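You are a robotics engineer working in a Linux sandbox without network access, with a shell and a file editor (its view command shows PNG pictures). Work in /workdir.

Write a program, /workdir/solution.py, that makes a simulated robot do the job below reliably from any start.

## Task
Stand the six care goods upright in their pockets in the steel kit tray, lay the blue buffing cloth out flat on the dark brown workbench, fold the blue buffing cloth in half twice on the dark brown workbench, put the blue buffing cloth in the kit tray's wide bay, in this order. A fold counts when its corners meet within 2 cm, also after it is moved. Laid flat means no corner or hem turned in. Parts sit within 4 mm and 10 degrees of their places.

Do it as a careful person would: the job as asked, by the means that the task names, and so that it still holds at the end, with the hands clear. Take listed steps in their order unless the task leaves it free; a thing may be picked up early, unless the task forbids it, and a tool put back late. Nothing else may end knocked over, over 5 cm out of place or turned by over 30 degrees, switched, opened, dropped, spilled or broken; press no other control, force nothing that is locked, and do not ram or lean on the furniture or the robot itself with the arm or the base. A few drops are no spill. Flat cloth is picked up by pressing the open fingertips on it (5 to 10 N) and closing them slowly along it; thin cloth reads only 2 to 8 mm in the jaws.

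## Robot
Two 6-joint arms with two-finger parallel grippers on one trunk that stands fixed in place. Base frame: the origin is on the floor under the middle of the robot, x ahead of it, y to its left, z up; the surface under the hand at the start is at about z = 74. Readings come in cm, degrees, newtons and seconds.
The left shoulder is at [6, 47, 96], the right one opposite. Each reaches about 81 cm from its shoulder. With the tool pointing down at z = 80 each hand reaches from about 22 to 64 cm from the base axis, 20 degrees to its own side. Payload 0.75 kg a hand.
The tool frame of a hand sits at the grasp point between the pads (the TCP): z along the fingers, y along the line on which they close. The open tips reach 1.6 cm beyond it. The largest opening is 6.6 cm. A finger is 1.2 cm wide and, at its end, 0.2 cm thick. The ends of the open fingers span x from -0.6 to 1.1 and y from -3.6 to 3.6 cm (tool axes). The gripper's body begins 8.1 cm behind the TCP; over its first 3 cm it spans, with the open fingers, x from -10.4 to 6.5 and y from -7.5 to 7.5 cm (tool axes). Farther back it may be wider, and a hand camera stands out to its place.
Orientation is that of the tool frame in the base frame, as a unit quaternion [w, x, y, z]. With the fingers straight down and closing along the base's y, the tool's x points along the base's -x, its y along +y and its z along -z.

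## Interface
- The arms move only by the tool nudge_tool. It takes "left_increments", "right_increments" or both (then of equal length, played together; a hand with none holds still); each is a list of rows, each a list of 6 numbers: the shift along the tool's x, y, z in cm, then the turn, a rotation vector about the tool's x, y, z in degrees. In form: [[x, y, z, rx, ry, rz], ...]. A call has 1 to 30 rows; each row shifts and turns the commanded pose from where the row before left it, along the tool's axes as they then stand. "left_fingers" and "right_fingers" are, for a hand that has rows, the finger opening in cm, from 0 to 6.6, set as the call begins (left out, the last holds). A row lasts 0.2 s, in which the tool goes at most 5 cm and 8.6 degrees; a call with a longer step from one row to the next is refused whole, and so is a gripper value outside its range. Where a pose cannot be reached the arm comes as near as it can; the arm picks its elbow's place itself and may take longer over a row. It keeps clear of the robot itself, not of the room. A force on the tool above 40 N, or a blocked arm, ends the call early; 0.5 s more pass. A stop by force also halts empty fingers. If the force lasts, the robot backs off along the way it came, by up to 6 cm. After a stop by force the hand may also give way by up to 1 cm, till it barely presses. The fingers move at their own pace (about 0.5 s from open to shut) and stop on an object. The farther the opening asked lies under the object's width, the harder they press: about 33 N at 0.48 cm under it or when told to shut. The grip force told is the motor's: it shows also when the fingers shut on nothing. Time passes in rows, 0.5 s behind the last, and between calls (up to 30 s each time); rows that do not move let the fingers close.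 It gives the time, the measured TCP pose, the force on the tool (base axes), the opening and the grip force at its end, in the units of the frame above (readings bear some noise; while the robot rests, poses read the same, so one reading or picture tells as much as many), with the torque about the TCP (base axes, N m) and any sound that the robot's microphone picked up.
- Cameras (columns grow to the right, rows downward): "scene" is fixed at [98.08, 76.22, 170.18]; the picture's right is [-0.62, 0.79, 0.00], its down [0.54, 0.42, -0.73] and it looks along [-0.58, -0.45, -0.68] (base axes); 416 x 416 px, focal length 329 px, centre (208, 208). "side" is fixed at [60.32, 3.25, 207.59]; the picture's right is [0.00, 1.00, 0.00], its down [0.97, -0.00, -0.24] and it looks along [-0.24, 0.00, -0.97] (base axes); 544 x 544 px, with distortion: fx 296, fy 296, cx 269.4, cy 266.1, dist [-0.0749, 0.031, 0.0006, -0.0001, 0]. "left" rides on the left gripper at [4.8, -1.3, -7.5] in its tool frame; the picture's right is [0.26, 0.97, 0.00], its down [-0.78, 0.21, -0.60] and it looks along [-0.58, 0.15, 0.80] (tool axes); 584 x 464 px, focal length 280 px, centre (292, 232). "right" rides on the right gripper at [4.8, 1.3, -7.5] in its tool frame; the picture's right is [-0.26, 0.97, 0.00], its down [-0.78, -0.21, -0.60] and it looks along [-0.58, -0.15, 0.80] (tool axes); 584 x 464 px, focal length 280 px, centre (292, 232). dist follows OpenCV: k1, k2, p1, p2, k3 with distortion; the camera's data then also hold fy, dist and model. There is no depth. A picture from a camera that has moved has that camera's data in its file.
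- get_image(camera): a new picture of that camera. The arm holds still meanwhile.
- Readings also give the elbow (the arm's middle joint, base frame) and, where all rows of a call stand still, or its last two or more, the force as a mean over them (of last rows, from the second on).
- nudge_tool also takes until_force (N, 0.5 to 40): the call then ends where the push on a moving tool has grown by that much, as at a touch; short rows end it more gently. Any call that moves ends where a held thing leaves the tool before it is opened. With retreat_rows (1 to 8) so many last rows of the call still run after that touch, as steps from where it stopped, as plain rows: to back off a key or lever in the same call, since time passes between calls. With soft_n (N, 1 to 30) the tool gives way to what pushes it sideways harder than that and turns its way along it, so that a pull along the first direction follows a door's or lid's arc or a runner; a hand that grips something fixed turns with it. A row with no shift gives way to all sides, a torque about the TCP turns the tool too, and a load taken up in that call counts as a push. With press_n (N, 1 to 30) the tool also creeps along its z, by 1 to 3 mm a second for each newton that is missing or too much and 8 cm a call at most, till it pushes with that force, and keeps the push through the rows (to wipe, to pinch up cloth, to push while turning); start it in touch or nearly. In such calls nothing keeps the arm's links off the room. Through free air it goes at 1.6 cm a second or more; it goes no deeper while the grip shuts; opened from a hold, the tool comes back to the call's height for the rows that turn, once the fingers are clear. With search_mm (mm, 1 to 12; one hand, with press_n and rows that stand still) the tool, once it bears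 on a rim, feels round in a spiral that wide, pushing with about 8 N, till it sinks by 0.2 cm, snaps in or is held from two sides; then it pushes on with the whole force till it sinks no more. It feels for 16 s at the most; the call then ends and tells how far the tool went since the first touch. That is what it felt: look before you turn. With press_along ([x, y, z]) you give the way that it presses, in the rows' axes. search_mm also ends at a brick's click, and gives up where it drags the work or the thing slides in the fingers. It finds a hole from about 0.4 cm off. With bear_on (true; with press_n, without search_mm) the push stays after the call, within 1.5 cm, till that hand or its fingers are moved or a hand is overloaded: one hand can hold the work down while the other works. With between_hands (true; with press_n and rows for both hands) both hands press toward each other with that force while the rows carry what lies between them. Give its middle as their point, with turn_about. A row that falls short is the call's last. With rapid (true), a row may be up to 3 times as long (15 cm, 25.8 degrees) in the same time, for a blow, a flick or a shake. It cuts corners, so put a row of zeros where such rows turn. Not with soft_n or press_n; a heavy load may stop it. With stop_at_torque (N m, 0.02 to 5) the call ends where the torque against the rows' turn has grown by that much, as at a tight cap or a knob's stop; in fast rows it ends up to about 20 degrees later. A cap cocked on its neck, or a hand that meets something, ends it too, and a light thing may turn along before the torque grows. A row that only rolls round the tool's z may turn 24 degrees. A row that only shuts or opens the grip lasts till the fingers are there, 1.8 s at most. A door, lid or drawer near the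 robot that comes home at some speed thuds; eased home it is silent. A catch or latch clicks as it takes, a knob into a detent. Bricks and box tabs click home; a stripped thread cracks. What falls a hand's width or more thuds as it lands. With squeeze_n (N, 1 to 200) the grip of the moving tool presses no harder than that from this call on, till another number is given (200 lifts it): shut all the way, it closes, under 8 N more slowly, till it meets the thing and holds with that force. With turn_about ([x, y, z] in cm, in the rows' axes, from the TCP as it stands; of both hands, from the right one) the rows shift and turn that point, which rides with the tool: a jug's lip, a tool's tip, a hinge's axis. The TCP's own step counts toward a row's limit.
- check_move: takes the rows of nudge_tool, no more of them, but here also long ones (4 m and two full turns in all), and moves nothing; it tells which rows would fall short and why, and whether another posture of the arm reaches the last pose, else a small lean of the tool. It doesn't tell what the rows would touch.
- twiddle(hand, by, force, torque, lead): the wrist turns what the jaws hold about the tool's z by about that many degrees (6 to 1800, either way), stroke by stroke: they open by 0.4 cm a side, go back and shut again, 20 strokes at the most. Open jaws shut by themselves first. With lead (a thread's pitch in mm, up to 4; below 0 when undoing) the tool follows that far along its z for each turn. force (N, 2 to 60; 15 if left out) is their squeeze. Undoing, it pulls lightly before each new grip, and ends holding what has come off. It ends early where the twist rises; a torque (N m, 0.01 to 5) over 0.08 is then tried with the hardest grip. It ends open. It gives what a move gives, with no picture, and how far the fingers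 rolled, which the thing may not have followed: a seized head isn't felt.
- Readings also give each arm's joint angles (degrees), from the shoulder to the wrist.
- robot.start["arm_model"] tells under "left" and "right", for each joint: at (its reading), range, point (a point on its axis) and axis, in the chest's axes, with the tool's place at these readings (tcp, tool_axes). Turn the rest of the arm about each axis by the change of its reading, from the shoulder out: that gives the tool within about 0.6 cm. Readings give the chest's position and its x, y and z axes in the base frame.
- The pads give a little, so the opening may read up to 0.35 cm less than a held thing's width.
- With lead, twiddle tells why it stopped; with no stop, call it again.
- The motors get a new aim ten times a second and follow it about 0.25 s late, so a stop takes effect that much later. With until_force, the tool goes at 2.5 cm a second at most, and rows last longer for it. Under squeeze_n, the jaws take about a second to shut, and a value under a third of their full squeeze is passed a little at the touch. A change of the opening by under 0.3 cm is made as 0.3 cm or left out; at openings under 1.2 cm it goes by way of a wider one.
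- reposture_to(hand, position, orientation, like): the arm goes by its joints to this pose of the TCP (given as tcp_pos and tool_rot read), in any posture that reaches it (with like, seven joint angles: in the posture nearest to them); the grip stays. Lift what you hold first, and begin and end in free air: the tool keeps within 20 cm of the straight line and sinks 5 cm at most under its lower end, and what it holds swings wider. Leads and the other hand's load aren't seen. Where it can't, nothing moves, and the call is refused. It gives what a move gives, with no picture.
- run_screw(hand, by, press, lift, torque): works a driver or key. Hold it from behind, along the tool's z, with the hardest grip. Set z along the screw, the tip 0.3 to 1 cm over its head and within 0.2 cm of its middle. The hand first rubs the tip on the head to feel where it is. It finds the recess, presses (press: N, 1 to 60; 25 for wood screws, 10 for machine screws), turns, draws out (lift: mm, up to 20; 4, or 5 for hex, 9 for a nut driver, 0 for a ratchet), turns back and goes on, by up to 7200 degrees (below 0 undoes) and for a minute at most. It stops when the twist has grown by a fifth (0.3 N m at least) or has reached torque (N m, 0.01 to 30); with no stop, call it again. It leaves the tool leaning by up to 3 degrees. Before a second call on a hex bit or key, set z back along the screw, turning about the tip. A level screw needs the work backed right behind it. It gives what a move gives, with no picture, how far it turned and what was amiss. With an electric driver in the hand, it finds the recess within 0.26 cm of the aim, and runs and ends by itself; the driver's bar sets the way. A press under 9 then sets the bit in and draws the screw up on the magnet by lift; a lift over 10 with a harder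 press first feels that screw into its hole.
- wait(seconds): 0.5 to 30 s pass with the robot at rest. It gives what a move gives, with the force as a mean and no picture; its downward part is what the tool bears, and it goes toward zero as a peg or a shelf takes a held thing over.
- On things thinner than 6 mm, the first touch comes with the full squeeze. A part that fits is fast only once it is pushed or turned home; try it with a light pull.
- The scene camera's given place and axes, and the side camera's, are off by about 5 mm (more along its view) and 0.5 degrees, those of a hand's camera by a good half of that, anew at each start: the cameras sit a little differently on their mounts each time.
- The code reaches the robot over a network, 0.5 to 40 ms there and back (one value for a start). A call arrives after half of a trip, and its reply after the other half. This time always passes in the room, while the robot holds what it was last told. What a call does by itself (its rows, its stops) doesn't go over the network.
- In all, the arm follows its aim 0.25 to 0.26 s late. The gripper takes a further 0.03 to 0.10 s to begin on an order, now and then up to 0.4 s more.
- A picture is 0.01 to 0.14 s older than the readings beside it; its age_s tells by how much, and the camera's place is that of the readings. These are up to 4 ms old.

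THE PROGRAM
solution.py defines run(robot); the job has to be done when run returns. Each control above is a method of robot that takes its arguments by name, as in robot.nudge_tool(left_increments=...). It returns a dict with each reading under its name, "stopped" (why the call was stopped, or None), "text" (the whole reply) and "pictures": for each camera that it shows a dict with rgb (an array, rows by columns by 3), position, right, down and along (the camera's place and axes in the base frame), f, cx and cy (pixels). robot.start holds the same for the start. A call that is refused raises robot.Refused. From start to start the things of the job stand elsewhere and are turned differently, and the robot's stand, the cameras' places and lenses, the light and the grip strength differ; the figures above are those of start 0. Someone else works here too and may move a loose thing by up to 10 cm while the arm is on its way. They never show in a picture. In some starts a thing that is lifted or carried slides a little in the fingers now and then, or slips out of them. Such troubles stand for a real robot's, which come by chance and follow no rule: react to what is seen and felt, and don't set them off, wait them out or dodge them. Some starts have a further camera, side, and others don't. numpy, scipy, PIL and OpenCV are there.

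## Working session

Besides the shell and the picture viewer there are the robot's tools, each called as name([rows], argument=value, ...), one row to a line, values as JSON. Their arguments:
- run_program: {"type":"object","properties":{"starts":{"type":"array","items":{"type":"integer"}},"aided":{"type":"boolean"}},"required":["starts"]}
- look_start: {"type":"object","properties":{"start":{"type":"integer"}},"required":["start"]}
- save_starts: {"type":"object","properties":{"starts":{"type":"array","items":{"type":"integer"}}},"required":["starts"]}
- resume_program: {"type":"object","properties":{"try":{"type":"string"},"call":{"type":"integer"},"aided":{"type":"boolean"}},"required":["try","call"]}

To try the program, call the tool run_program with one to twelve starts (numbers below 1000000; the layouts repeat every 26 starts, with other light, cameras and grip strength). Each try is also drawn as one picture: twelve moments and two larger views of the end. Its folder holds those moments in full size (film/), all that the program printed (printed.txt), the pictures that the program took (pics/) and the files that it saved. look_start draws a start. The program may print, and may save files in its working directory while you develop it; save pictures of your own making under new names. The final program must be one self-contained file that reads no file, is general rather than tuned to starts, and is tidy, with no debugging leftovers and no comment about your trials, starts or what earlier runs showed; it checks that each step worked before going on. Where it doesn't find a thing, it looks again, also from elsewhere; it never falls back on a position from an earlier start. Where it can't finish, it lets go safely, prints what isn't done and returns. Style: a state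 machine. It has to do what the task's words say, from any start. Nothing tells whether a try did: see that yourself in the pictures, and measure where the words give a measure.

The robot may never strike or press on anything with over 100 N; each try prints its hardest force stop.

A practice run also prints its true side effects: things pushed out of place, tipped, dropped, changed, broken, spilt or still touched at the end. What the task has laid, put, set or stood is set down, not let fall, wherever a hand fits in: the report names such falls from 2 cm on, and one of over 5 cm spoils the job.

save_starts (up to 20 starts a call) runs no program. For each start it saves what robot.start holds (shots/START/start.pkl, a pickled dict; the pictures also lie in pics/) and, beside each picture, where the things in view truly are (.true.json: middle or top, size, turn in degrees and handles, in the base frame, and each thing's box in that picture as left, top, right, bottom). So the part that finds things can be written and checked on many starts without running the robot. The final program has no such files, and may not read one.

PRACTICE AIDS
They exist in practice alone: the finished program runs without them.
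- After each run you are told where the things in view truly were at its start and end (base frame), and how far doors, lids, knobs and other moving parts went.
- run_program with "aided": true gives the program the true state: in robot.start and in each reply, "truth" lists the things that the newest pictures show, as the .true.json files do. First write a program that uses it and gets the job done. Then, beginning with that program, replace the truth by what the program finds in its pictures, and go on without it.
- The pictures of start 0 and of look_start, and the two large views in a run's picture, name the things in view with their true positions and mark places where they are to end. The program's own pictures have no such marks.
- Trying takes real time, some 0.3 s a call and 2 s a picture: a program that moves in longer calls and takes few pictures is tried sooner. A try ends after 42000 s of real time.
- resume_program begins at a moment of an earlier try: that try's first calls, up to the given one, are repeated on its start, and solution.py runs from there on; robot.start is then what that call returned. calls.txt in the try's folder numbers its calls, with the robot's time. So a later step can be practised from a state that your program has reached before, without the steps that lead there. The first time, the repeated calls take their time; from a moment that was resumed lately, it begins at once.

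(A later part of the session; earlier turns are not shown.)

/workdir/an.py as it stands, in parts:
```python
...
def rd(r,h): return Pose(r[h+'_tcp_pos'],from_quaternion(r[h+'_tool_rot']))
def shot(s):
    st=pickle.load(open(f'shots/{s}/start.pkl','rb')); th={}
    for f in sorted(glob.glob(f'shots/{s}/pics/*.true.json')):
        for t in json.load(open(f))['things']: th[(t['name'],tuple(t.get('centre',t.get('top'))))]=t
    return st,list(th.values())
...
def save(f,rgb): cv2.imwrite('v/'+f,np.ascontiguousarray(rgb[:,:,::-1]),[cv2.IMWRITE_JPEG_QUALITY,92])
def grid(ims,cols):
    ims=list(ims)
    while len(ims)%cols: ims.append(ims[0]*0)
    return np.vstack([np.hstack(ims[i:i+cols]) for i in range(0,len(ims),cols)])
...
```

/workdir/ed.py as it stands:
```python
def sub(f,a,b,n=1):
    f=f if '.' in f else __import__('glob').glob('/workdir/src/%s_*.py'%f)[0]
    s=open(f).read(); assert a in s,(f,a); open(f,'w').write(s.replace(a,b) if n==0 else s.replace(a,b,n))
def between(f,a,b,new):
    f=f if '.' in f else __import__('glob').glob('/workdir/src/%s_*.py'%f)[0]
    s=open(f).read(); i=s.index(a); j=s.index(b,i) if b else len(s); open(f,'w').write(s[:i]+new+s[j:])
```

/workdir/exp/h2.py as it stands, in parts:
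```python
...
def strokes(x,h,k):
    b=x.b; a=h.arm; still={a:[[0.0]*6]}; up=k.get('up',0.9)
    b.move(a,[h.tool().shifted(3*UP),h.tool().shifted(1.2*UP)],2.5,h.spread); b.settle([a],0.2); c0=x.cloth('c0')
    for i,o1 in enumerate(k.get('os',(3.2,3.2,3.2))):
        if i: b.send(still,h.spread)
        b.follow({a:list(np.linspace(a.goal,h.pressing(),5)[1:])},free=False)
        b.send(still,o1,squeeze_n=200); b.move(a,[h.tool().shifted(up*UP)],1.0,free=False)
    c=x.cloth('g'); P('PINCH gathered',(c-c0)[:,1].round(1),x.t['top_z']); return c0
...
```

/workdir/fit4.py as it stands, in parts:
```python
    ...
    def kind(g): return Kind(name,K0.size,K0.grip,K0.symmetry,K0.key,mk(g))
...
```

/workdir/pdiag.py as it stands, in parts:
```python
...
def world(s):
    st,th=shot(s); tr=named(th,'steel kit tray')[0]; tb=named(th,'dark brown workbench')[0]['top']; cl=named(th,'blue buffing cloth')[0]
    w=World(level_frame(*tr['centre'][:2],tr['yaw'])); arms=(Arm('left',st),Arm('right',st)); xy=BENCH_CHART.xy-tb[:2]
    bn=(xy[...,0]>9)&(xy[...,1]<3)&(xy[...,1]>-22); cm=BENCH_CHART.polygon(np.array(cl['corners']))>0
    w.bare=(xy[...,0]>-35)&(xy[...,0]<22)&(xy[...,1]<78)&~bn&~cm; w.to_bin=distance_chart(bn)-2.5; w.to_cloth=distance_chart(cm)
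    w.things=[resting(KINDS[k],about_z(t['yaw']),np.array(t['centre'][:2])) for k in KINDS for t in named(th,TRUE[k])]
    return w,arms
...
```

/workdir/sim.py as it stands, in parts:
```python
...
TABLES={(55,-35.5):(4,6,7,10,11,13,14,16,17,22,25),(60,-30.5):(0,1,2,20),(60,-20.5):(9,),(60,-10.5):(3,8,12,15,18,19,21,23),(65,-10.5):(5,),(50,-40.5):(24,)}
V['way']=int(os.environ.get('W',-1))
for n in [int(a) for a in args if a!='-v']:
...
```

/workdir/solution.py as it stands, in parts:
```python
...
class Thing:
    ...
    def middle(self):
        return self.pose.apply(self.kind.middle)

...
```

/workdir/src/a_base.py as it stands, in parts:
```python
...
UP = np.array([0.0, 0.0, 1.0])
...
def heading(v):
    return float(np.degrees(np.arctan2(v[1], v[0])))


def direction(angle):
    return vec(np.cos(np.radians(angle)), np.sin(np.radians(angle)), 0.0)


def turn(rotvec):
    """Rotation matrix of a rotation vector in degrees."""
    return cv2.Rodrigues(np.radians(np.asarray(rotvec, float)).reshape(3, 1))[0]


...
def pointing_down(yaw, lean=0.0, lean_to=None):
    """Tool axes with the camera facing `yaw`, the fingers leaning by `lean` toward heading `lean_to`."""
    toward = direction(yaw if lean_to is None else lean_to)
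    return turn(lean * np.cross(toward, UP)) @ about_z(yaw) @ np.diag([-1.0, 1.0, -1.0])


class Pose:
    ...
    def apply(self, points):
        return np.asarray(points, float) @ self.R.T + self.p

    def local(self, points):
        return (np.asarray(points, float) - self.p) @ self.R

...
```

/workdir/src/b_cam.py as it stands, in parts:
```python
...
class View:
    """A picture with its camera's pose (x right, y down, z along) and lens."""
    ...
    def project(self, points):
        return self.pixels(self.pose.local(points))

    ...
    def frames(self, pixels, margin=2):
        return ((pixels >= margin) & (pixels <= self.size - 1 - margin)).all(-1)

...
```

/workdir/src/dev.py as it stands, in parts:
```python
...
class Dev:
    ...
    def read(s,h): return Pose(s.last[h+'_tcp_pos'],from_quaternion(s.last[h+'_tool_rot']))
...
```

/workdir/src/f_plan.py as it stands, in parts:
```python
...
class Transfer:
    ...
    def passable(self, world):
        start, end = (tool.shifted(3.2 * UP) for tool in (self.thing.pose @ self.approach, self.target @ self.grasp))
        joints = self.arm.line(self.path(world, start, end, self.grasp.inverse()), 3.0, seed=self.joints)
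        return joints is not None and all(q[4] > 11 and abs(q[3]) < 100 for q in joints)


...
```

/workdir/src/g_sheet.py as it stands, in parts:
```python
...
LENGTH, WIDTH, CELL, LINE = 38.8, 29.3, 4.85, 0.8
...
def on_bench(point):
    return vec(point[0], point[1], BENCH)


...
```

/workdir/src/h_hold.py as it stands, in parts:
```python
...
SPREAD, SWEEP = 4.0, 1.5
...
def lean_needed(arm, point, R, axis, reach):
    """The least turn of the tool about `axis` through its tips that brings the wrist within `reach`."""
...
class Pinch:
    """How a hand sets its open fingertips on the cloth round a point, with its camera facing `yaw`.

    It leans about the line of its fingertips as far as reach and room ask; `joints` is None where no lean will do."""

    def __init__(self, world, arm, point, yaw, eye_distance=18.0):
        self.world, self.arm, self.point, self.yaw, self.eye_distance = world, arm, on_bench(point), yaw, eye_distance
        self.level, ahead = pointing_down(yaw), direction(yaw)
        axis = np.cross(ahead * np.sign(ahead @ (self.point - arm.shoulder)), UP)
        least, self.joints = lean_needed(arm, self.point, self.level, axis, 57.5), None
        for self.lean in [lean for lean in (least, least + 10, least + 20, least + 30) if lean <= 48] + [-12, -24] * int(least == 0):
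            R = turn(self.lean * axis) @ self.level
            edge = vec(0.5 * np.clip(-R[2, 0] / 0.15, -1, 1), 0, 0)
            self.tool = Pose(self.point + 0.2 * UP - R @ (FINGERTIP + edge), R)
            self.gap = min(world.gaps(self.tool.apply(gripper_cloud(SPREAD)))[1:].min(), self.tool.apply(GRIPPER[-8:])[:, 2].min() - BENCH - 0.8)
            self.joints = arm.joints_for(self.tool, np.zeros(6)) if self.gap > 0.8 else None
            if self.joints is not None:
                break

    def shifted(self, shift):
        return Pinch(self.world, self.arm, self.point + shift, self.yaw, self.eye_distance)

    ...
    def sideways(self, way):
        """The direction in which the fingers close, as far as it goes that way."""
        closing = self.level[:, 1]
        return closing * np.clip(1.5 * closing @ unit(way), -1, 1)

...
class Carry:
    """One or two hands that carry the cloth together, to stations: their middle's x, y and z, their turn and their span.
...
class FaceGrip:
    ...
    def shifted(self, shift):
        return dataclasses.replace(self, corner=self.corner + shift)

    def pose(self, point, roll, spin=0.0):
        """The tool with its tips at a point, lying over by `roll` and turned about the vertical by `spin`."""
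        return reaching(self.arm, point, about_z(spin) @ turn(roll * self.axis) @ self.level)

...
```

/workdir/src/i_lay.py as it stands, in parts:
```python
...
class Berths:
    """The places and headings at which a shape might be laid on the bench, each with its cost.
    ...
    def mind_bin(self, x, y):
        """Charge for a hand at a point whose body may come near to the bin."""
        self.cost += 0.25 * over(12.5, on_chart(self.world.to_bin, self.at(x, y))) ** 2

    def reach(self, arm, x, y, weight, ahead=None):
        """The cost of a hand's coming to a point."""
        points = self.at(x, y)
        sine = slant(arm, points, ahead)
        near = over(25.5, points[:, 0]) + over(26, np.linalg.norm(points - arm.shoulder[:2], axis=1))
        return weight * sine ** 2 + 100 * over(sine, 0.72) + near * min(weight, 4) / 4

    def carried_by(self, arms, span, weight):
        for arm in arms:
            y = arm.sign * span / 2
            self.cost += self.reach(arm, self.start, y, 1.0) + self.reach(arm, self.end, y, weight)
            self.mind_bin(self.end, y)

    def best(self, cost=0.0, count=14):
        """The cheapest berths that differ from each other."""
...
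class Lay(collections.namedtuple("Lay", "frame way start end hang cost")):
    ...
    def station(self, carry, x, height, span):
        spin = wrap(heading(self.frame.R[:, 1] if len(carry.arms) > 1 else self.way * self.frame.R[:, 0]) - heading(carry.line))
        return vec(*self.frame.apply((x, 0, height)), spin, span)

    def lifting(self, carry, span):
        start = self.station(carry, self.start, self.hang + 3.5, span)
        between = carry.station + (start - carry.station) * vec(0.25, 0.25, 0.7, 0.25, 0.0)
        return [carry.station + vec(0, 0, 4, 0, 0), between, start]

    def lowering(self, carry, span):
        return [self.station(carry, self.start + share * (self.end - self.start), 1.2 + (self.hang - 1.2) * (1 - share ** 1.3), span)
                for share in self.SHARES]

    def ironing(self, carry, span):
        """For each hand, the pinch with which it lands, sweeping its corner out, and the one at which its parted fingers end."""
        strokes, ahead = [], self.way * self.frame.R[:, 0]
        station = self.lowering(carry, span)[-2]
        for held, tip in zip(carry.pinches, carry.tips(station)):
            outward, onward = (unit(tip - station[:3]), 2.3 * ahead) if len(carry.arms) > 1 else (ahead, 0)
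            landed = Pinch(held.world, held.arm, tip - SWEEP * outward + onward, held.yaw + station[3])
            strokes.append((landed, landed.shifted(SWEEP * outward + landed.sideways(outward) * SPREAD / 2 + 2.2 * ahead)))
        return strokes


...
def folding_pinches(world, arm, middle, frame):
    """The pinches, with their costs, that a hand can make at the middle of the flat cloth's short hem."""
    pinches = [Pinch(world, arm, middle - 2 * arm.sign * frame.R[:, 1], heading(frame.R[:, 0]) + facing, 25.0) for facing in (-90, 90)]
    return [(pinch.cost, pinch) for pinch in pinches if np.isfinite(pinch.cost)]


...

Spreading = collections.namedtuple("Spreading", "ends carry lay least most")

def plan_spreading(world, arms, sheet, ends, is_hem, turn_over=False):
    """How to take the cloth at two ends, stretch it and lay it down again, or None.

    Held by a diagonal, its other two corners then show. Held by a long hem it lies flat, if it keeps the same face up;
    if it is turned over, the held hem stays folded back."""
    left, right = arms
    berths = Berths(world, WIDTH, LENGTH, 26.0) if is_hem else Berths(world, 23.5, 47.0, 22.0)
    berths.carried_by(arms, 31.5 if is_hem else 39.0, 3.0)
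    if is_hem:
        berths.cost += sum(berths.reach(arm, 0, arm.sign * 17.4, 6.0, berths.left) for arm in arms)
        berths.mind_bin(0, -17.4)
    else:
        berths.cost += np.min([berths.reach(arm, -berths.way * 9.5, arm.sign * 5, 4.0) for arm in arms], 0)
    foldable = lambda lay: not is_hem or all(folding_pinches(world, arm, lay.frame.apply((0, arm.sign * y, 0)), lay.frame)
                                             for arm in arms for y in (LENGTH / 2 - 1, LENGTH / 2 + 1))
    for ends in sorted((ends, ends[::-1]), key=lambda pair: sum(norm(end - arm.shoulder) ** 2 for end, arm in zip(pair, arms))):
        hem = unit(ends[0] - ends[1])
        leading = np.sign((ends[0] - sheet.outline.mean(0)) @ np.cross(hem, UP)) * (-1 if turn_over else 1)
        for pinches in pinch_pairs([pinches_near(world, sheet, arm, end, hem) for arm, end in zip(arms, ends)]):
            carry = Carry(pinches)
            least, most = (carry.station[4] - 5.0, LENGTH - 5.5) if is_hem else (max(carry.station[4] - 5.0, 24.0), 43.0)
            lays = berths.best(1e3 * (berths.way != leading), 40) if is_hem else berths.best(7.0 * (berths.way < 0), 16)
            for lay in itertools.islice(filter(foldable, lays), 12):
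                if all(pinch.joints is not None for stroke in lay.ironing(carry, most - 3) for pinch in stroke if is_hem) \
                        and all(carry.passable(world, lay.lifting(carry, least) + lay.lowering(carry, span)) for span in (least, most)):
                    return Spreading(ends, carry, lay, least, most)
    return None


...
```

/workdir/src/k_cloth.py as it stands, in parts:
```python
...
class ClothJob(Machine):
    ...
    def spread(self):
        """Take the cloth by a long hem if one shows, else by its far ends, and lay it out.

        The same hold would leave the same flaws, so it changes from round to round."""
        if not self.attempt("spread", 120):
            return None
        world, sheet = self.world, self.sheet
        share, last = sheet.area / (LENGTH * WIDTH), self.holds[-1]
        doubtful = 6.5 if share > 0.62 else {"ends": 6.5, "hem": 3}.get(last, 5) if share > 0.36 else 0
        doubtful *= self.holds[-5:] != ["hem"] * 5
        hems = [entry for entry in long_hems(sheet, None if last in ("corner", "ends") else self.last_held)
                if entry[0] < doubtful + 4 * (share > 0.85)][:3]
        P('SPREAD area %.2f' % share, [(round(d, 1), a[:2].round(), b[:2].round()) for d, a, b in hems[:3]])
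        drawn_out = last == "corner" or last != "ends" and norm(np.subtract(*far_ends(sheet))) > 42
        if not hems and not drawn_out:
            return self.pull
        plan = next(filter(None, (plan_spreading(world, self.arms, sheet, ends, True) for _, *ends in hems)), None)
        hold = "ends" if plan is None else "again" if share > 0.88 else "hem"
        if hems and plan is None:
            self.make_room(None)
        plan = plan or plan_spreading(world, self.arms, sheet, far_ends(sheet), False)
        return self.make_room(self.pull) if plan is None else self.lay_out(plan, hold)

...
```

View /workdir/shots/17/pics/000_side.png

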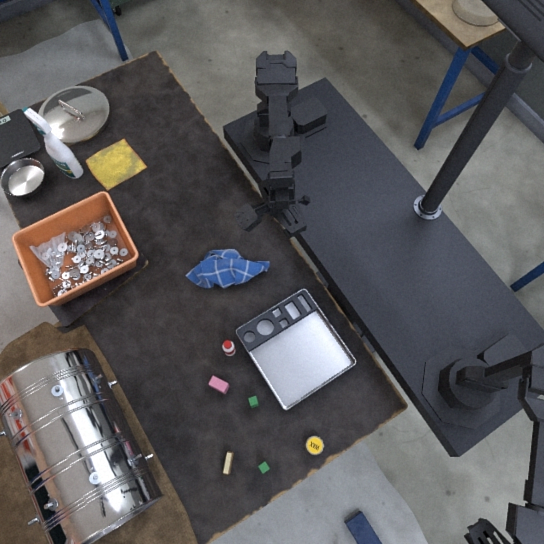

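```bash
cd /workdir && cat > t_17.py <<'E'
import sys
src=open('sim.py').read()
hook='''
_ps=plan_spreading
def plan_spreading(world,arms,sheet,ends,is_hem,turn_over=False):
    r=_ps(world,arms,sheet,ends,is_hem,turn_over)
    if is_hem and not getattr(S,'did',0)==n:
        S.did=n
        print([(t.kind.name,t.middle.round()) for t in world.things] if hasattr(world,'things') else '')
        berths = Berths(world, WIDTH, LENGTH, 26.0)
        berths.carried_by(arms, 31.5, 3.0)
        berths.cost += sum(berths.reach(arm, 0, arm.sign * 17.4, 6.0, berths.left) for arm in arms)
        berths.mind_bin(0, -17.4)
        for way in(1,-1):
            for lay in berths.best(1e3*(berths.way!=way),14):
                y0=heading(lay.frame.R[:,0]); out=[]
                for arm in arms:
                  o=''
                  for yaw in (0,45,90,135,180,-135,-90,-45):
                    carry=Carry([Pinch(world,a,lay.frame.apply((lay.end,a.sign*15.5,0)),y0+yaw) for a in arms]); k=int(arm is arms[1])
                    o+='%d'%sum(p.joints is not None for p in lay.ironing(carry,30.3)[k])
                  out.append(o)
                WHY.clear(); carry=Carry([Pinch(world,a,lay.frame.apply((0,a.sign*15.5-3,0)),y0) for a in arms])
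                ok=all(p.joints is not None for p in carry.pinches) and carry.passable(world,lay.lifting(carry,28)+lay.lowering(carry,33.3))
                print('  way',way,lay.frame.p[:2],round(y0),'drag %.0f'%(abs(lay.end-lay.start)-26),'%.1f'%lay.cost,[len(folding_pinches(world, arms[0], lay.frame.apply((0, y, 0)), lay.frame)) for y in (18.4,19.4,20.4)],out,ok,dict(WHY))
    return r
'''
exec(src.replace("V['way']=",hook+"V['way']="))
E
python3 -u t_17.py 17 24 | sed 's/array//g; s/np.float64//g' | cut -c1-250 | grep -v "^ plan\|cramped\|  why"; sed -n 1,60p src/c_arm.py | grep -n "GRIPPER\|def gripper_cloud" -A3 | head -30; grep -n "def gaps" -A26 src/f_plan.py
```

```text
== layout 17 tray [36.3 13.6] 91 table [ 55.  -35.5]
PULL [ 27.83 -12.63] right 61
[('brush', ([27.,  4., 77.])), ('block', ([31.,  4., 77.])), ('jar', ([41.,  4., 76.])), ('bar', ([35.,  6., 77.])), ('bar', ([35.,  2., 77.])), ('bottle', ([46.,  4., 79.]))]
  way 1 [ 38.5 -22. ] 0 drag 4 13.9 [0, 0, 0] ['00000000', '21122112'] False {}
  way 1 [ 40. -22.] 6 drag 4 20.7 [0, 0, 0] ['00000000', '20012001'] False {}
  way 1 [ 41.5 -20.5] 0 drag 4 22.1 [0, 0, 0] ['00000000', '21012101'] False {}
  way 1 [ 38.5 -25. ] 0 drag 4 22.9 [0, 0, 0] ['00000000', '21122112'] False {}
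  way 1 [ 40. -25.] 6 drag 4 25.0 [1, 0, 0] ['00000000', '20012001'] False {}
  way 1 [ 40. -22.] -6 drag 4 29.9 [0, 0, 0] ['00000000', '22122212'] False {}
  way 1 [ 41.5 -23.5] 0 drag 4 30.1 [0, 0, 0] ['00000000', '21012101'] False {}
  way 1 [ 38.5 -28. ] 0 drag 4 35.7 [1, 1, 1] ['00000000', '21122112'] False {}
  way 1 [ 40. -28.] 6 drag 4 37.3 [1, 1, 1] ['00000000', '20010001'] False {}
  way 1 [ 40. -25.] -6 drag 4 38.7 [0, 0, 0] ['00000000', '22122212'] False {}
  way 1 [ 41.5 -26.5] 0 drag 4 42.4 [0, 0, 0] ['00000000', '21012101'] False {}
  way 1 [ 43. -22.] -6 drag 4 46.2 [0, 0, 0] ['00000000', '21002100'] False {}
  way 1 [ 40. -31.] 6 drag 4 50.1 [0, 1, 1] ['00000000', '20011001'] False {}
  way 1 [ 38.5 -31. ] 0 drag 4 52.0 [0, 0, 1] ['00000000', '21121112'] False {}
  way -1 [ 37.  -20.5] 0 drag 4 12.1 [0, 0, 0] ['10001100', '21011001'] False {}
  way -1 [ 37. -22.] 6 drag 4 13.9 [1, 2, 1] ['00001000', '22011001'] False {}
  way -1 [ 37. -25.] 6 drag 4 20.3 [1, 1, 1] ['00000100', '22011101'] False {}
  way -1 [ 37.  -23.5] 0 drag 4 22.1 [0, 0, 0] ['10001100', '21011001'] False {}
  way -1 [ 37. -22.] -6 drag 4 30.1 [0, 0, 0] ['01000100', '20001000'] False {}
  way -1 [ 37. -28.] 6 drag 4 32.3 [1, 1, 1] ['00000000', '22000101'] False {}
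  way -1 [ 37.  -26.5] 0 drag 4 34.5 [1, 1, 1] ['00000000', '21001001'] False {}
  way -1 [ 40. -22.] -6 drag 4 39.0 [0, 0, 0] ['10210121', '22012001'] False {}
  way -1 [ 37. -25.] -6 drag 4 42.3 [0, 0, 0] ['10001000', '20000000'] False {}
  way -1 [ 37.  -29.5] 0 drag 4 46.6 [1, 1, 1] ['00000000', '21000001'] False {}
  way -1 [ 40. -25.] -6 drag 4 49.4 [0, 0, 0] ['10101120', '22011001'] False {}
  way -1 [ 37.  -32.5] 6 drag 4 51.1 [1, 1, 1] ['00000000', '22000001'] False {}
  way -1 [ 38.5 -23.5] -12 drag 4 53.7 [0, 0, 0] ['10200022', '21001000'] False {}
  way -1 [ 37. -28.] -6 drag 4 55.3 [0, 0, 0] ['00000000', '20000000'] False {}
END 0 {'spread': 6, 'pull': 1} calls 148 sim 279 cpu 20
== layout 24 tray [32.7 21.2] 94 table [ 50.  -40.5]
PULL [34.48 -8.6 ] right 46
[('brush', ([24., 11., 77.])), ('block', ([28., 11., 77.])), ('jar', ([37., 12., 76.])), ('bar', ([32., 13., 78.])), ('bar', ([32., 10., 78.])), ('bottle', ([43., 12., 79.]))]
  way 1 [ 44.5 -13. ] 12 drag 4 9.1 [1, 0, 0] ['00100012', '11021002'] False {'room left t': 1}
  way 1 [ 47.5 -11.5] 18 drag 4 10.3 [0, 0, 0] ['00100012', '21021002'] False {}
  way 1 [ 41.5 -13. ] 6 drag 4 10.9 [1, 0, 1] ['10000012', '11221012'] False {'room left t': 1}
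  way 1 [ 50.5 -11.5] 24 drag 8 11.2 [0, 0, 0] ['00100012', '20000000'] False {}
  way 1 [ 46. -13.] 6 drag 8 11.4 [1, 0, 0] ['00000002', '10021002'] False {'room right bin': 1}
  way 1 [ 44.5 -14.5] 18 drag 4 13.2 [1, 1, 0] ['00000012', '10021002'] False {}
  way 1 [ 47.5 -13. ] 36 drag 4 13.3 [1, 1, 1] ['00000000', '20001001'] False {}
  way 1 [ 50.5 -11.5] 12 drag 8 13.4 [0, 0, 0] ['00000002', '10001000'] False {}
  way 1 [ 47.5 -13. ] 12 drag 8 13.4 [1, 0, 0] ['00000022', '10021002'] False {'room right bin': 1}
  way 1 [ 52.  -11.5] 18 drag 8 13.8 [0, 0, 0] ['00120022', '10001000'] False {}
  way 1 [ 41.5 -14.5] 12 drag 4 14.3 [1, 1, 0] ['00000002', '10121012'] False {'room left t': 1}
  way 1 [ 49.  -11.5] 6 drag 8 14.5 [0, 0, 0] ['00000002', '10021002'] False {'room right bin': 1}
  way 1 [ 49. -13.] 30 drag 4 15.6 [0, 0, 0] ['01000112', '20000000'] False {}
  way 1 [ 46.  -14.5] 24 drag 4 16.1 [1, 1, 0] ['00000012', '10020002'] False {}
  way -1 [ 41.5 -14.5] 12 drag 8 2.0 [1, 1, 0] ['20022102', '22222222'] True {}
  way -1 [ 41.5 -13. ] 6 drag 8 2.9 [1, 0, 1] ['21122112', '22222022'] True {}
  way -1 [ 44.5 -13. ] 6 drag 4 4.2 [1, 0, 0] ['21222122', '22222222'] True {}
  way -1 [ 38.5 -14.5] 12 drag 8 4.4 [2, 2, 2] ['10002000', '22222222'] True {}
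  way -1 [ 40.  -14.5] 18 drag 8 4.9 [2, 2, 2] ['10012001', '22222222'] True {}
  way -1 [ 38.5 -13. ] 6 drag 8 5.0 [1, 1, 1] ['10021102', '22122012'] True {}
  way -1 [ 43.  -14.5] 18 drag 8 5.0 [1, 1, 0] ['11022101', '22222222'] False {}
  way -1 [ 40.  -17.5] 18 drag 8 5.7 [1, 1, 1] ['10001000', '22221222'] False {}
  way -1 [ 44.5 -14.5] 12 drag 8 6.1 [1, 1, 1] ['21222222', '22222222'] True {}
  way -1 [ 41.5 -16. ] 24 drag 8 9.1 [1, 1, 1] ['10001000', '22220222'] False {}
  way -1 [ 47.5 -11.5] 18 drag 4 9.9 [0, 0, 0] ['21122222', '22222222'] False {}
  way -1 [ 47.5 -13. ] 12 drag 4 10.6 [1, 0, 0] ['22222222', '22222222'] True {}
  way -1 [ 46.  -14.5] 18 drag 8 11.4 [1, 1, 0] ['21011212', '22221222'] False {}
  way -1 [ 44.5 -14.5] 24 drag 8 11.4 [1, 1, 1] ['11011102', '22220222'] False {}
END 0 {'spread': 6, 'pull': 1} calls 149 sim 274 cpu 29
24:GRIPPER = np.vstack([finger_points(-1, OPEN), finger_points(1, OPEN),
25-                     box_points((-10.4, 6.5), (-7.5, 7.5), (-8.1, -11.1))])
26-
27-
155:    def gaps(self, points, without=None):
156-        """The least distance of the points from each thing that is in the way."""
157-        local = self.tray.local(points)
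158-        walls = np.maximum(np.abs((np.abs(local[:, :2]) - TRAY_HALF + 0.2).max(1)) - 0.2, local[:, 2] - RIM)
159-        foam = solid_distances(local - vec(STRIP, 0, BENCH), vec(3.55, 12, FOAM - BENCH))
160-        columns = np.maximum(np.hypot(points[:, 0] - 6, np.abs(points[:, 1]) - 47) - 10, points[:, 2] - 98)
161-        gaps = [points[:, 2] - BENCH, walls, foam, np.minimum(np.maximum(points[:, 0] - PLATE_FRONT, points[:, 2] - PLATE_TOP), columns),
162-                np.maximum(on_chart(self.to_bin, points), points[:, 2] - BIN_TOP),
163-                np.maximum(on_chart(self.to_cloth, points), points[:, 2] - HEAP_TOP) + 0.3]
164-        return np.array([gap.min() for gap in gaps + [t.distances(points) for t in self.things if t is not without]])
165-
166-    def carrying_path(self, start, end, cloud, without):
167-        """Poses from start to end, each as low as lets the cloud pass over everything."""
168-        twist = start.twist_to(end)
169-        shares = np.linspace(0, 1, int(max(norm(twist[:3]) / 1.5, norm(twist[3:]) / 8)) + 3)
170-        poses, rises = [start.toward(end, share) for share in shares], []
171-        for pose in poses:
172-            points = pose.apply(cloud)
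173-            rises.append(next((rise for rise in range(14) if self.gaps(points + rise * UP, without).min() > 1.0), 14))
174-        rises = ndimage.maximum_filter1d(rises, 3)
175-        steps = np.abs(np.subtract.outer(range(len(poses)), range(len(poses))))
176-        return [pose.shifted(rise * UP) for pose, rise in zip(poses, (rises - 1.2 * steps).max(1))]
177-
178-
179-def entry_poses(kind, way, steepness):
180-    """Poses that take a thing into its pocket, relative to its seat: tilted, it dips the corner that lies
181-    toward heading `way` in, leans it against the walls there, and rights itself along them."""
```

```bash
cd /workdir && python3 - <<'E'
from ed import *
sub('h','''`joints` is None where no lean will do."""

    def __init__(self, world, arm, point, yaw, eye_distance=18.0):
        self.world, self.arm, self.point, self.yaw, self.eye_distance = world, arm, on_bench(point), yaw, eye_distance
        self.level, ahead = pointing_down(yaw), direction(yaw)
        axis = np.cross(ahead * np.sign(ahead @ (self.point - arm.shoulder)), UP)
        least, self.joints = lean_needed(arm, self.point, self.level, axis, 57.5), None
''','''`joints` is None where no lean will do.
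    A `roll` lets it reach farther, but then only one fingertip bears."""

    def __init__(self, world, arm, point, yaw, eye_distance=18.0, roll=0.0):
        self.world, self.arm, self.point, self.yaw = world, arm, on_bench(point), yaw
        self.level, self.eye_distance, self.roll = pointing_down(yaw), eye_distance, roll
        axis, roll_axis = (np.cross(way * np.sign(way @ (self.point - arm.shoulder)), UP) for way in self.level.T[:2])
        rolled = turn(roll * roll_axis) @ self.level
        least, self.joints = lean_needed(arm, self.point, rolled, axis, 57.5), None
''')
sub('h','R = turn(self.lean * axis) @ self.level','R = turn(self.lean * axis) @ rolled')
sub('h','self.yaw, self.eye_distance)','self.yaw, self.eye_distance, self.roll)')
sub('i','''            landed = Pinch(held.world, held.arm, tip - SWEEP * outward + onward, held.yaw + station[3])
            strokes.append((landed, landed.shifted(SWEEP * outward + landed.sideways(outward) * SPREAD / 2 + 2.2 * ahead)))
''','''            for roll in (0, 7, 14):
                landed = Pinch(held.world, held.arm, tip - SWEEP * outward + onward, held.yaw + station[3], roll=roll)
                parted = landed.shifted(SWEEP * outward + landed.sideways(outward) * SPREAD / 2 + 2.2 * ahead)
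                if landed.joints is not None and parted.joints is not None:
                    break
            strokes.append((landed, parted))
''')
E
for w in 1 -1; do W=$w python3 -u sim.py 17 24 | sed 's/array//g; s/np.float64//g' | cut -c1-220; done
```

```text
== layout 17 tray [36.3 13.6] 91 table [ 55.  -35.5]
PULL [ 27.83 -12.63] right 61
 plan [34.8 -4.6] [ 39.2 -47. ] [(([34.3 , -8.85]), -17, 23.0), (([ 38.95, -42.25]), 6, 0.0)] lay [ 38.5 -25. ] 0 -1 hang 22.0 cost 18.6 ends
  why {'room left t': 7, 'joints left': 14, 'room left walls': 2, 'room left plate': 8, 'room left foam': 1}
TROUBLE cramped [ 38.4 -25.   74. ]
 plan [27.2 -1.2] [ 27.2 -48.8] [(([27.7 , -5.45]), 0, 0.0), (([ 27.7, -44.3]), 0, 0.0)] lay [ 35.5 -26.5] 0 -1 hang 22.0 cost 15.6 ends
  why {'room left walls': 2, 'room left foam': 1, 'room left t': 1, 'room left plate': 1}
TROUBLE cramped [ 35.4 -26.4  74. ]
 plan [24.2 -2.6] [ 24.2 -50.2] [(([26.7 , -6.35]), 225, 20.0), (([ 24.7, -45.7]), 0, -12)] lay [ 38.5 -25. ] 0 -1 hang 22.0 cost 21.6 ends
  why {'room left t': 6, 'room left foam': 1, 'room left plate': 2, 'joints left': 2}
TROUBLE cramped [ 38.4 -25.   74. ]
 plan [27.2 -1.2] [ 27.2 -48.8] [(([27.7 , -5.45]), 0, 0.0), (([ 27.7, -44.3]), 0, 0.0)] lay [ 35.5 -26.5] 0 -1 hang 22.0 cost 18.7 ends
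  why {'room left walls': 2, 'room left foam': 1, 'room left t': 2, 'room left plate': 1}
END 0 {'spread': 6, 'pull': 1} calls 148 sim 279 cpu 17
== layout 24 tray [32.7 21.2] 94 table [ 50.  -40.5]
PULL [34.48 -8.6 ] right 46
 plan [34.   1.6] [ 34.  -41.4] [(([32.75, -2.65]), -45, 0.0), (([ 34.  , -36.65]), 0, 0.0)] lay [ 34.  -20.5] 0 -1 hang 22.0 cost 17.0 ends
  why {'room right bin': 5, 'joints left': 3, 'room right plate': 1}
TROUBLE cramped [ 34.  -20.4  74. ]
 plan [22.8  3.4] [ 23.  -44.2] [(([23.55, -1.35]), 0, -12), (([ 23.5, -39.7]), 0, -12)] lay [ 37.  -20.5] -6 -1 hang 22.0 cost 17.9 ends
  why {'room right bin': 12, 'joints left': 1}
TROUBLE cramped [ 36.84 -20.67  74.  ]
 plan [28.2  4.2] [ 23.2 -43.2] [(([30.2 ,  0.45]), 39, 0.0), (([ 24.45, -38.45]), -6, -12)] lay [ 34.  -23.5] 0 -1 hang 22.0 cost 19.6 ends
  why {'room right bin': 9, 'room left t': 2, 'room left plate': 1}
TROUBLE cramped [ 34.  -23.4  74. ]
 plan [22.8  0.4] [ 22.8 -47.2] [(([23.55, -4.1 ]), 0, -12), (([ 23.55, -42.7 ]), 0, -12)] lay [ 35.5 -26.5] 0 -1 hang 22.0 cost 19.5 ends
  why {'room right bin': 11, 'joints left': 1}
END 0 {'spread': 6, 'pull': 1} calls 151 sim 275 cpu 27
== layout 17 tray [36.3 13.6] 91 table [ 55.  -35.5]
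PULL [ 27.83 -12.63] right 61
 plan [34.8 -4.6] [ 39.2 -47. ] [(([34.3 , -8.85]), -17, 23.0), (([ 38.95, -42.25]), 6, 0.0)] lay [ 38.5 -25. ] 0 -1 hang 22.0 cost 18.6 ends
  why {'room left t': 7, 'joints left': 14, 'room left walls': 2, 'room left plate': 8, 'room left foam': 1}
TROUBLE cramped [ 38.4 -25.   74. ]
 plan [27.2 -1.2] [ 27.2 -48.8] [(([27.7 , -5.45]), 0, 0.0), (([ 27.7, -44.3]), 0, 0.0)] lay [ 35.5 -26.5] 0 -1 hang 22.0 cost 15.6 ends
  why {'room left walls': 2, 'room left foam': 1, 'room left t': 1, 'room left plate': 1}
TROUBLE cramped [ 35.4 -26.4  74. ]
 plan [24.2 -2.6] [ 24.2 -50.2] [(([26.7 , -6.35]), 225, 20.0), (([ 24.7, -45.7]), 0, -12)] lay [ 38.5 -25. ] 0 -1 hang 22.0 cost 21.6 ends
  why {'room left t': 6, 'room left foam': 1, 'room left plate': 2, 'joints left': 2}
TROUBLE cramped [ 38.4 -25.   74. ]
 plan [27.2 -1.2] [ 27.2 -48.8] [(([27.7 , -5.45]), 0, 0.0), (([ 27.7, -44.3]), 0, 0.0)] lay [ 35.5 -26.5] 0 -1 hang 22.0 cost 18.7 ends
  why {'room left walls': 2, 'room left foam': 1, 'room left t': 2, 'room left plate': 1}
END 0 {'spread': 6, 'pull': 1} calls 148 sim 279 cpu 17
== layout 24 tray [32.7 21.2] 94 table [ 50.  -40.5]
PULL [34.48 -8.6 ] right 46
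 plan [34.   1.6] [ 34.  -41.4] [(([32.75, -2.65]), -45, 0.0), (([ 34.  , -36.65]), 0, 0.0)] lay [ 34.  -20.5] 0 -1 hang 22.0 cost 17.0 ends
  why {'room right bin': 5, 'joints left': 3, 'room right plate': 1}
TROUBLE cramped [ 34.  -20.4  74. ]
 plan [22.8  3.4] [ 23.  -44.2] [(([23.55, -1.35]), 0, -12), (([ 23.5, -39.7]), 0, -12)] lay [ 37.  -20.5] -6 -1 hang 22.0 cost 17.9 ends
  why {'room right bin': 12, 'joints left': 1}
TROUBLE cramped [ 36.84 -20.67  74.  ]
 plan [28.2  4.2] [ 23.2 -43.2] [(([30.2 ,  0.45]), 39, 0.0), (([ 24.45, -38.45]), -6, -12)] lay [ 34.  -23.5] 0 -1 hang 22.0 cost 19.6 ends
  why {'room right bin': 9, 'room left t': 2, 'room left plate': 1}
TROUBLE cramped [ 34.  -23.4  74. ]
 plan [22.8  0.4] [ 22.8 -47.2] [(([23.55, -4.1 ]), 0, -12), (([ 23.55, -42.7 ]), 0, -12)] lay [ 35.5 -26.5] 0 -1 hang 22.0 cost 19.5 ends
  why {'room right bin': 11, 'joints left': 1}
END 0 {'spread': 6, 'pull': 1} calls 151 sim 275 cpu 27
```

```bash
cd /workdir && python3 - <<'E'
from ed import *
sub('i','"ends carry lay least most")','"ends carry lay least most turned")')
sub('i','Spreading(ends, carry, lay, least, most)','Spreading(ends, carry, lay, least, most, turn_over)')
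sub('k','''        plan = next(filter(None, (plan_spreading(world, self.arms, sheet, ends, True) for _, *ends in hems)), None)
        hold = "ends" if plan is None else "again" if share > 0.88 else "hem"
        if hems and plan is None:
''','''        plans = (plan_spreading(world, self.arms, sheet, ends, True, turned) for turned in (False, True) for _, *ends in hems)
        plan = next(filter(None, plans), None)
        hold = "ends" if plan is None else "over" if plan.turned else "again" if share > 0.88 else "hem"
        if hems and plan is None:
''')
E
for w in 1 -1; do W=$w python3 -u sim.py 17 24 | sed 's/array//g; s/np.float64//g' | cut -c1-220; done
```

```text
== layout 17 tray [36.3 13.6] 91 table [ 55.  -35.5]
PULL [ 27.83 -12.63] right 61
 plan [34.8 -4.6] [ 39.2 -47. ] [(([34.3 , -8.85]), -17, 23.0), (([ 38.95, -42.25]), 6, 0.0)] lay [ 38.5 -25. ] 0 -1 hang 22.0 cost 18.6 ends
  why {'room left t': 7, 'joints left': 14, 'room left walls': 2, 'room left plate': 8, 'room left foam': 1}
TROUBLE cramped [ 38.4 -25.   74. ]
 plan [27.2 -1.2] [ 27.2 -48.8] [(([27.7 , -5.45]), 0, 0.0), (([ 27.7, -44.3]), 0, 0.0)] lay [ 35.5 -26.5] 0 -1 hang 22.0 cost 15.6 ends
  why {'room left walls': 2, 'room left foam': 1, 'room left t': 1, 'room left plate': 1}
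TROUBLE cramped [ 35.4 -26.4  74. ]
 plan [24.2 -2.6] [ 24.2 -50.2] [(([26.7 , -6.35]), 225, 20.0), (([ 24.7, -45.7]), 0, -12)] lay [ 38.5 -25. ] 0 -1 hang 22.0 cost 21.6 ends
  why {'room left t': 6, 'room left foam': 1, 'room left plate': 2, 'joints left': 2}
TROUBLE cramped [ 38.4 -25.   74. ]
 plan [27.2 -1.2] [ 27.2 -48.8] [(([27.7 , -5.45]), 0, 0.0), (([ 27.7, -44.3]), 0, 0.0)] lay [ 35.5 -26.5] 0 -1 hang 22.0 cost 18.7 ends
  why {'room left walls': 2, 'room left foam': 1, 'room left t': 2, 'room left plate': 1}
END 0 {'spread': 6, 'pull': 1} calls 148 sim 279 cpu 24
== layout 24 tray [32.7 21.2] 94 table [ 50.  -40.5]
PULL [34.48 -8.6 ] right 46
 plan [34.   1.6] [ 34.  -41.4] [(([32.75, -2.65]), -45, 0.0), (([ 34.  , -36.65]), 0, 0.0)] lay [ 34.  -20.5] 0 -1 hang 22.0 cost 17.0 ends
  why {'room right bin': 5, 'joints left': 3, 'room right plate': 1}
 plan [22.52  3.2 ] [ 45.6  -27.02] [(([25.02, -0.55]), 217, 20.0), (([ 42.35, -24.77]), 37, 0.0)] lay [ 41.5 -13. ] 6 -1 hang 26.0 cost 2.9 over
  why {'room right bin': 4, 'joints left': 1}
 plan [54.    7.58] [ 58.12 -30.6 ] [(([52.5 ,  4.08]), -16, 19.0), (([ 54.37, -30.1 ]), 96, -24)] lay [ 41.5 -13. ] 6 1 hang 26.0 cost 10.9 again
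TROUBLE cramped [ 41.59 -12.99  74.  ]
 plan [25.06  4.6 ] [ 29.08 -33.6 ] [(([27.31,  1.6 ]), -16, 0.0), (([ 30.58, -30.1 ]), -16, 0.0)] lay [ 38.5 -14.5] 12 -1 hang 26.0 cost 5.3 again
FOLD1 [(([34.91,  2.6 ]), -78, 0.0), (([ 42.1 , -31.59]), 102, 0.0)] lay [ 38.5 -29.5] 0 1 cost 10.4
FOLD2 [ 31.2 -48.8] [ 31.2 -10. ] -90 0 0.0
FOLD2 gap 0.0 over 0.0
STOW [ 31.2 -10. ] 90 0 left 29.0 chi 1.0
BAY beyond [-2.17 -2.42] gap 0.0
END 4 {'spread': 5, 'pull': 1, 'first fold': 2, 'second fold': 1, 'stow': 1} calls 231 sim 443 cpu 21
== layout 17 tray [36.3 13.6] 91 table [ 55.  -35.5]
PULL [ 27.83 -12.63] right 61
 plan [34.8 -4.6] [ 39.2 -47. ] [(([34.3 , -8.85]), -17, 23.0), (([ 38.95, -42.25]), 6, 0.0)] lay [ 38.5 -25. ] 0 -1 hang 22.0 cost 18.6 ends
  why {'room left t': 7, 'joints left': 14, 'room left walls': 2, 'room left plate': 8, 'room left foam': 1}
TROUBLE cramped [ 38.4 -25.   74. ]
 plan [27.2 -1.2] [ 27.2 -48.8] [(([27.7 , -5.45]), 0, 0.0), (([ 27.7, -44.3]), 0, 0.0)] lay [ 35.5 -26.5] 0 -1 hang 22.0 cost 15.6 ends
  why {'room left walls': 2, 'room left foam': 1, 'room left t': 1, 'room left plate': 1}
TROUBLE cramped [ 35.4 -26.4  74. ]
 plan [24.2 -2.6] [ 24.2 -50.2] [(([26.7 , -6.35]), 225, 20.0), (([ 24.7, -45.7]), 0, -12)] lay [ 38.5 -25. ] 0 -1 hang 22.0 cost 21.6 ends
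  why {'room left t': 6, 'room left foam': 1, 'room left plate': 2, 'joints left': 2}
TROUBLE cramped [ 38.4 -25.   74. ]
 plan [27.2 -1.2] [ 27.2 -48.8] [(([27.7 , -5.45]), 0, 0.0), (([ 27.7, -44.3]), 0, 0.0)] lay [ 35.5 -26.5] 0 -1 hang 22.0 cost 18.7 ends
  why {'room left walls': 2, 'room left foam': 1, 'room left t': 2, 'room left plate': 1}
END 0 {'spread': 6, 'pull': 1} calls 148 sim 279 cpu 26
== layout 24 tray [32.7 21.2] 94 table [ 50.  -40.5]
PULL [34.48 -8.6 ] right 46
 plan [34.   1.6] [ 34.  -41.4] [(([32.75, -2.65]), -45, 0.0), (([ 34.  , -36.65]), 0, 0.0)] lay [ 34.  -20.5] 0 -1 hang 22.0 cost 17.0 ends
  why {'room right bin': 5, 'joints left': 3, 'room right plate': 1}
 plan [22.52  3.2 ] [ 45.6  -27.02] [(([25.02, -0.55]), 217, 20.0), (([ 42.35, -24.77]), 37, 0.0)] lay [ 41.5 -13. ] 6 -1 hang 26.0 cost 2.9 over
  why {'room right bin': 4, 'joints left': 1}
 plan [54.    7.58] [ 58.12 -30.6 ] [(([52.5 ,  4.08]), -16, 19.0), (([ 54.37, -30.1 ]), 96, -24)] lay [ 41.5 -13. ] 6 1 hang 26.0 cost 10.9 again
TROUBLE cramped [ 41.59 -12.99  74.  ]
 plan [25.06  4.6 ] [ 29.08 -33.6 ] [(([27.31,  1.6 ]), -16, 0.0), (([ 30.58, -30.1 ]), -16, 0.0)] lay [ 38.5 -14.5] 12 -1 hang 26.0 cost 5.3 again
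FOLD1 [(([34.91,  2.6 ]), -78, 0.0), (([ 42.1 , -31.59]), 102, 0.0)] lay [ 32.5 -23.5] 0 -1 cost 10.4
  why {'room left plate': 33, 'room left t': 104, 'joints left': 60, 'room right bin': 10, 'joints right': 6, 'room left walls': 4, 'room right plate': 4}
FOLD2 [ 39.8 -42.8] [39.8 -4. ] -90 0 0.0
FOLD2 gap 0.0 over 0.0
  why {'room left t': 4, 'joints left': 4}
DRAG right [ 32.05 -14.25] [ 31. -22.] 0
STOW [ 38.8 -11.8] 90 0 left 29.0 chi -1.0
BAY beyond [-2.17 -2.42] gap 0.0
END 4 {'spread': 5, 'pull': 1, 'first fold': 2, 'second fold': 1, 'stow': 2} calls 247 sim 475 cpu 27
```

```bash
cd /workdir && cat > t_g.py <<'E'
exec(open('an.py').read())
ims=[]
for s in (0,3,17,24):
    st,th=shot(s)
    for cam in ('scene','side'):
        if cam not in st['pictures']: continue
        v=View(st['pictures'][cam])
        for h in ('left','right'):
            T=rd(st,h); c=T.apply((0,0,-8)); p=v.project(c)
            if not v.frames(p,25): continue
            r=v.focal[0]*17/v.pose.local(c)[2]; k=190/r; off=p+0.5-r
            im=cv2.warpAffine(v.rgb,np.array([[k,0,(0.5-off[0])*k-0.5],[0,k,(0.5-off[1])*k-0.5]]),(380,380),flags=cv2.INTER_CUBIC); im=(255*(im/255.)**0.55).astype(np.uint8)
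            px=v.project(T.apply(np.array([(-10.4,-7.5,-8.1),(6.5,-7.5,-8.1),(6.5,7.5,-8.1),(-10.4,7.5,-8.1)])))
            cv2.polylines(im,[np.round((px+0.5-off)*k).astype(np.int32)],True,(255,255,0),1); ims.append(im)
save('a.jpg',grid(ims[:10],5))
E
python3 t_g.py; sed -n 17,42p src/c_arm.py
```

```text
def finger_points(side, opening):
    """Corners of one finger in the tool frame."""
    sections = ((TIP, -0.25, 0.95, 0.0, 0.2), (-3.1, -1.85, 1.9, 0.3, 2.2), (-5.9, -2.8, 2.7, 0.3, 2.4))
    return np.vstack([box_points((x0, x1), (side * (opening / 2 + y0), side * (opening / 2 + y1)), (z,))
                      for z, x0, x1, y0, y1 in sections])


GRIPPER = np.vstack([finger_points(-1, OPEN), finger_points(1, OPEN),
                     box_points((-10.4, 6.5), (-7.5, 7.5), (-8.1, -11.1))])


def finger_edges(opening):
    """Points on the fingertips' outline as the hand's camera sees it: points, tangents, outward directions."""
    rows = []
    for side in (-1, 1):
        y = opening / 2 + 0.013
        for start, along, length, outward in (
                (vec(0.855, side * y, TIP), vec(-1, 0, 0), 1.015, vec(0, -side, 0)),
                (vec(-0.16, side * y, TIP), vec(-0.341, side * 0.089, -1), 4.5, vec(0, -side, 0)),
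                (vec(0.855, side * (y + 0.153), TIP), vec(0.202, side * 0.427, -1), 3.5, vec(1, 0, 0))):
            rows += [(start + along * length * share, unit(along), outward) for share in np.linspace(0.15, 0.85, 14)]
    return [np.array(column) for column in zip(*rows)]


class Arm:
    """One arm: where it is read, where it truly is, and what to command to bring it somewhere.
```

View /workdir/v/a.jpg

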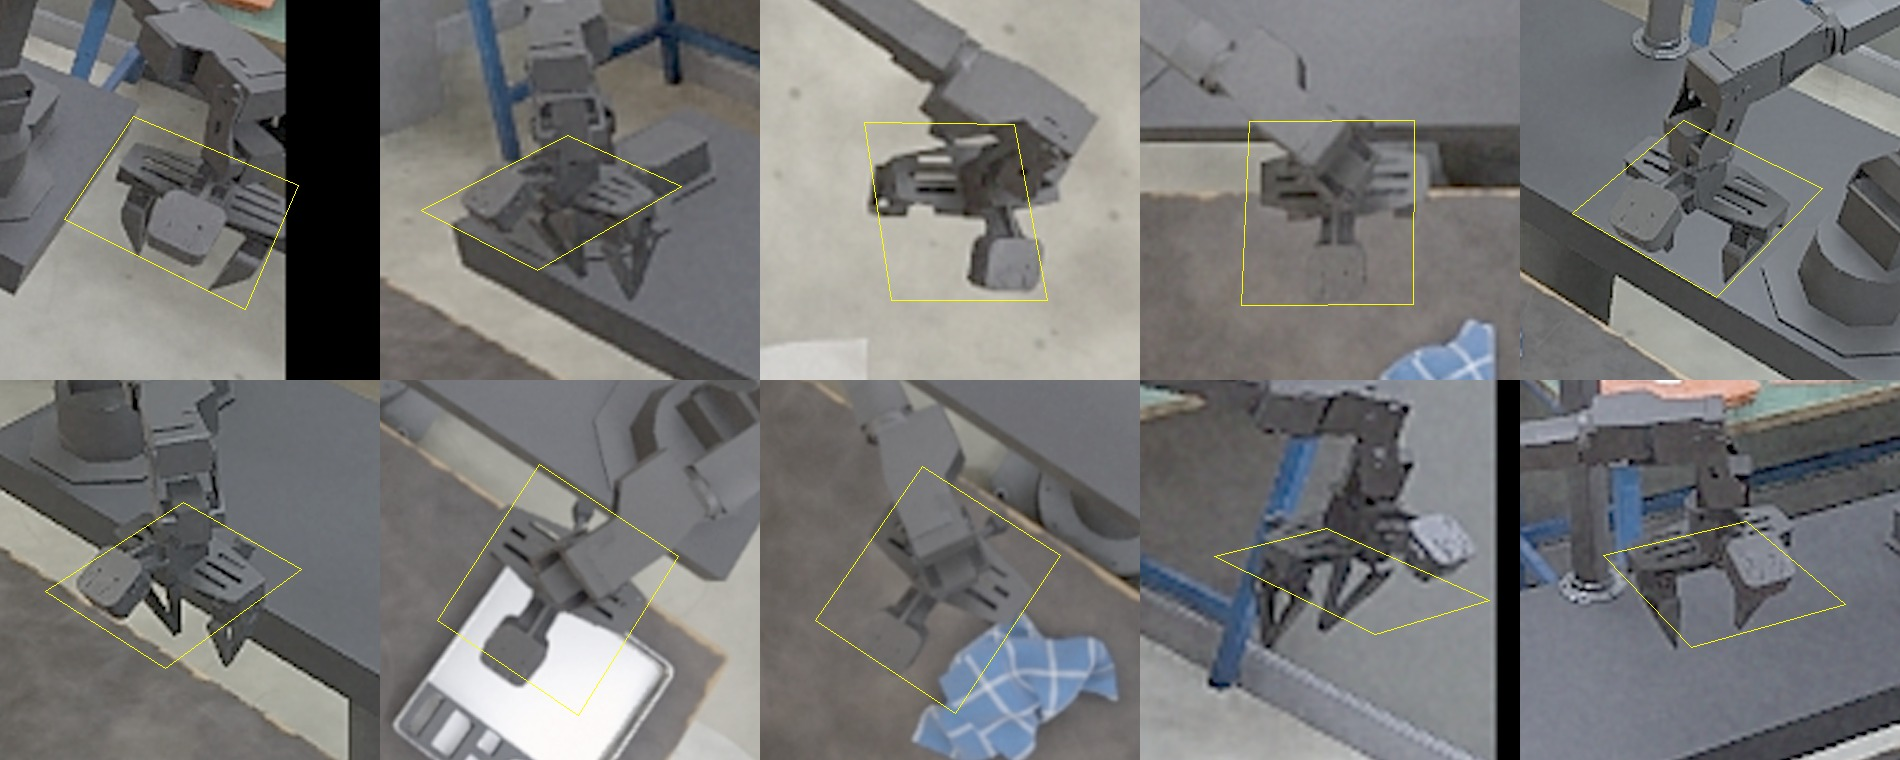

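```bash
cd /workdir && grep -n "def gripper_cloud" -B2 -A12 src/*.py; grep -n "gripper_cloud\|GRIPPER" src/[a-k]_*.py | cut -c1-170
```

```text
src/f_plan.py-8-
src/f_plan.py-9-@functools.lru_cache(maxsize=None)
src/f_plan.py:10:def gripper_cloud(opening):
src/f_plan.py-11-    """Points all over the gripper and the wrist, in the tool frame."""
src/f_plan.py-12-    parts = [box_points(np.linspace(-10.4, 6.5, 12), np.linspace(-7.5, 7.5, 11), (-8.1,)),
src/f_plan.py-13-             box_points((-10.4, 6.5), np.linspace(-7.5, 7.5, 11), (-9.6, -11.1)),
src/f_plan.py-14-             round_points(*[(4.5, z) for z in (-14, -17, -20, -23)])[::3]]
src/f_plan.py-15-    for side in (-1, 1):
src/f_plan.py-16-        sections = finger_points(side, opening).reshape(3, 4, 3)
src/f_plan.py-17-        for a, b in zip(sections, sections[1:]):
src/f_plan.py-18-            corners = np.linspace(a, b, 8)
src/f_plan.py-19-            parts += [corners.reshape(-1, 3), ((corners[:, :2] + corners[:, 2:]) / 2).reshape(-1, 3)]
src/f_plan.py-20-    return np.vstack(parts)
src/f_plan.py-21-
src/f_plan.py-22-
src/c_arm.py:24:GRIPPER = np.vstack([finger_points(-1, OPEN), finger_points(1, OPEN),
src/c_arm.py:120:            if q is not None and tool.apply(GRIPPER)[:, 2].min() > clear and tool.p[0] > 22:
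src/c_arm.py:282:        lowest = lambda joints: arm.tool_at(joints).apply(GRIPPER)[:, 2].min()
src/c_arm.py:301:        lacking = clear - tool.apply(GRIPPER)[:, 2].min()
src/d_tray.py:286:            if not 22 < norm(middle - place) < 80 or R[2, 2] > -0.25 or tool.apply(GRIPPER)[:, 2].min() < 90:
src/f_plan.py:10:def gripper_cloud(opening):
src/f_plan.py:215:        return standoff.shifted(max(85 - standoff.apply(GRIPPER)[:, 2].min(), 0) * UP), standoff, tool
src/f_plan.py:232:        gaps = world.gaps(tool.apply(gripper_cloud(opening)), self.thing)
src/f_plan.py:239:        cloud = np.vstack([gripper_cloud(self.width), held.apply(self.thing.kind.points[::2])])
src/h_hold.py:34:    return spatial.cKDTree(gripper_cloud(SPREAD))
src/h_hold.py:44:    hands = gripper_tree().query(tools[0].local(tools[1].apply(gripper_cloud(SPREAD))))[0].min()
src/h_hold.py:58:            if world.gaps(pose.apply(gripper_cloud(opening)))[1:].min() < room:
src/h_hold.py:59:                WHY['room %s %s' % (arm.side, 'walls foam plate bin rags t t t t t t t'.split()[world.gaps(pose.apply(gripper_cloud(opening)))[1:].argmin
src/h_hold.py:84:            self.gap = min(world.gaps(self.tool.apply(gripper_cloud(SPREAD)))[1:].min(), self.tool.apply(GRIPPER[-8:])[:, 2].min() - BENCH - 0.8)
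src/h_hold.py:112:            if self.world.gaps(tool.apply(gripper_cloud(OPEN))).min() > 1.0:
src/j_job.py:290:        if self.world.gaps(tool.apply(gripper_cloud(transfer.width)), transfer.thing).min() < -0.5:
src/j_job.py:387:        points = tool.apply(np.vstack([gripper_cloud(transfer.width), held.apply(transfer.thing.kind.points)]))
```

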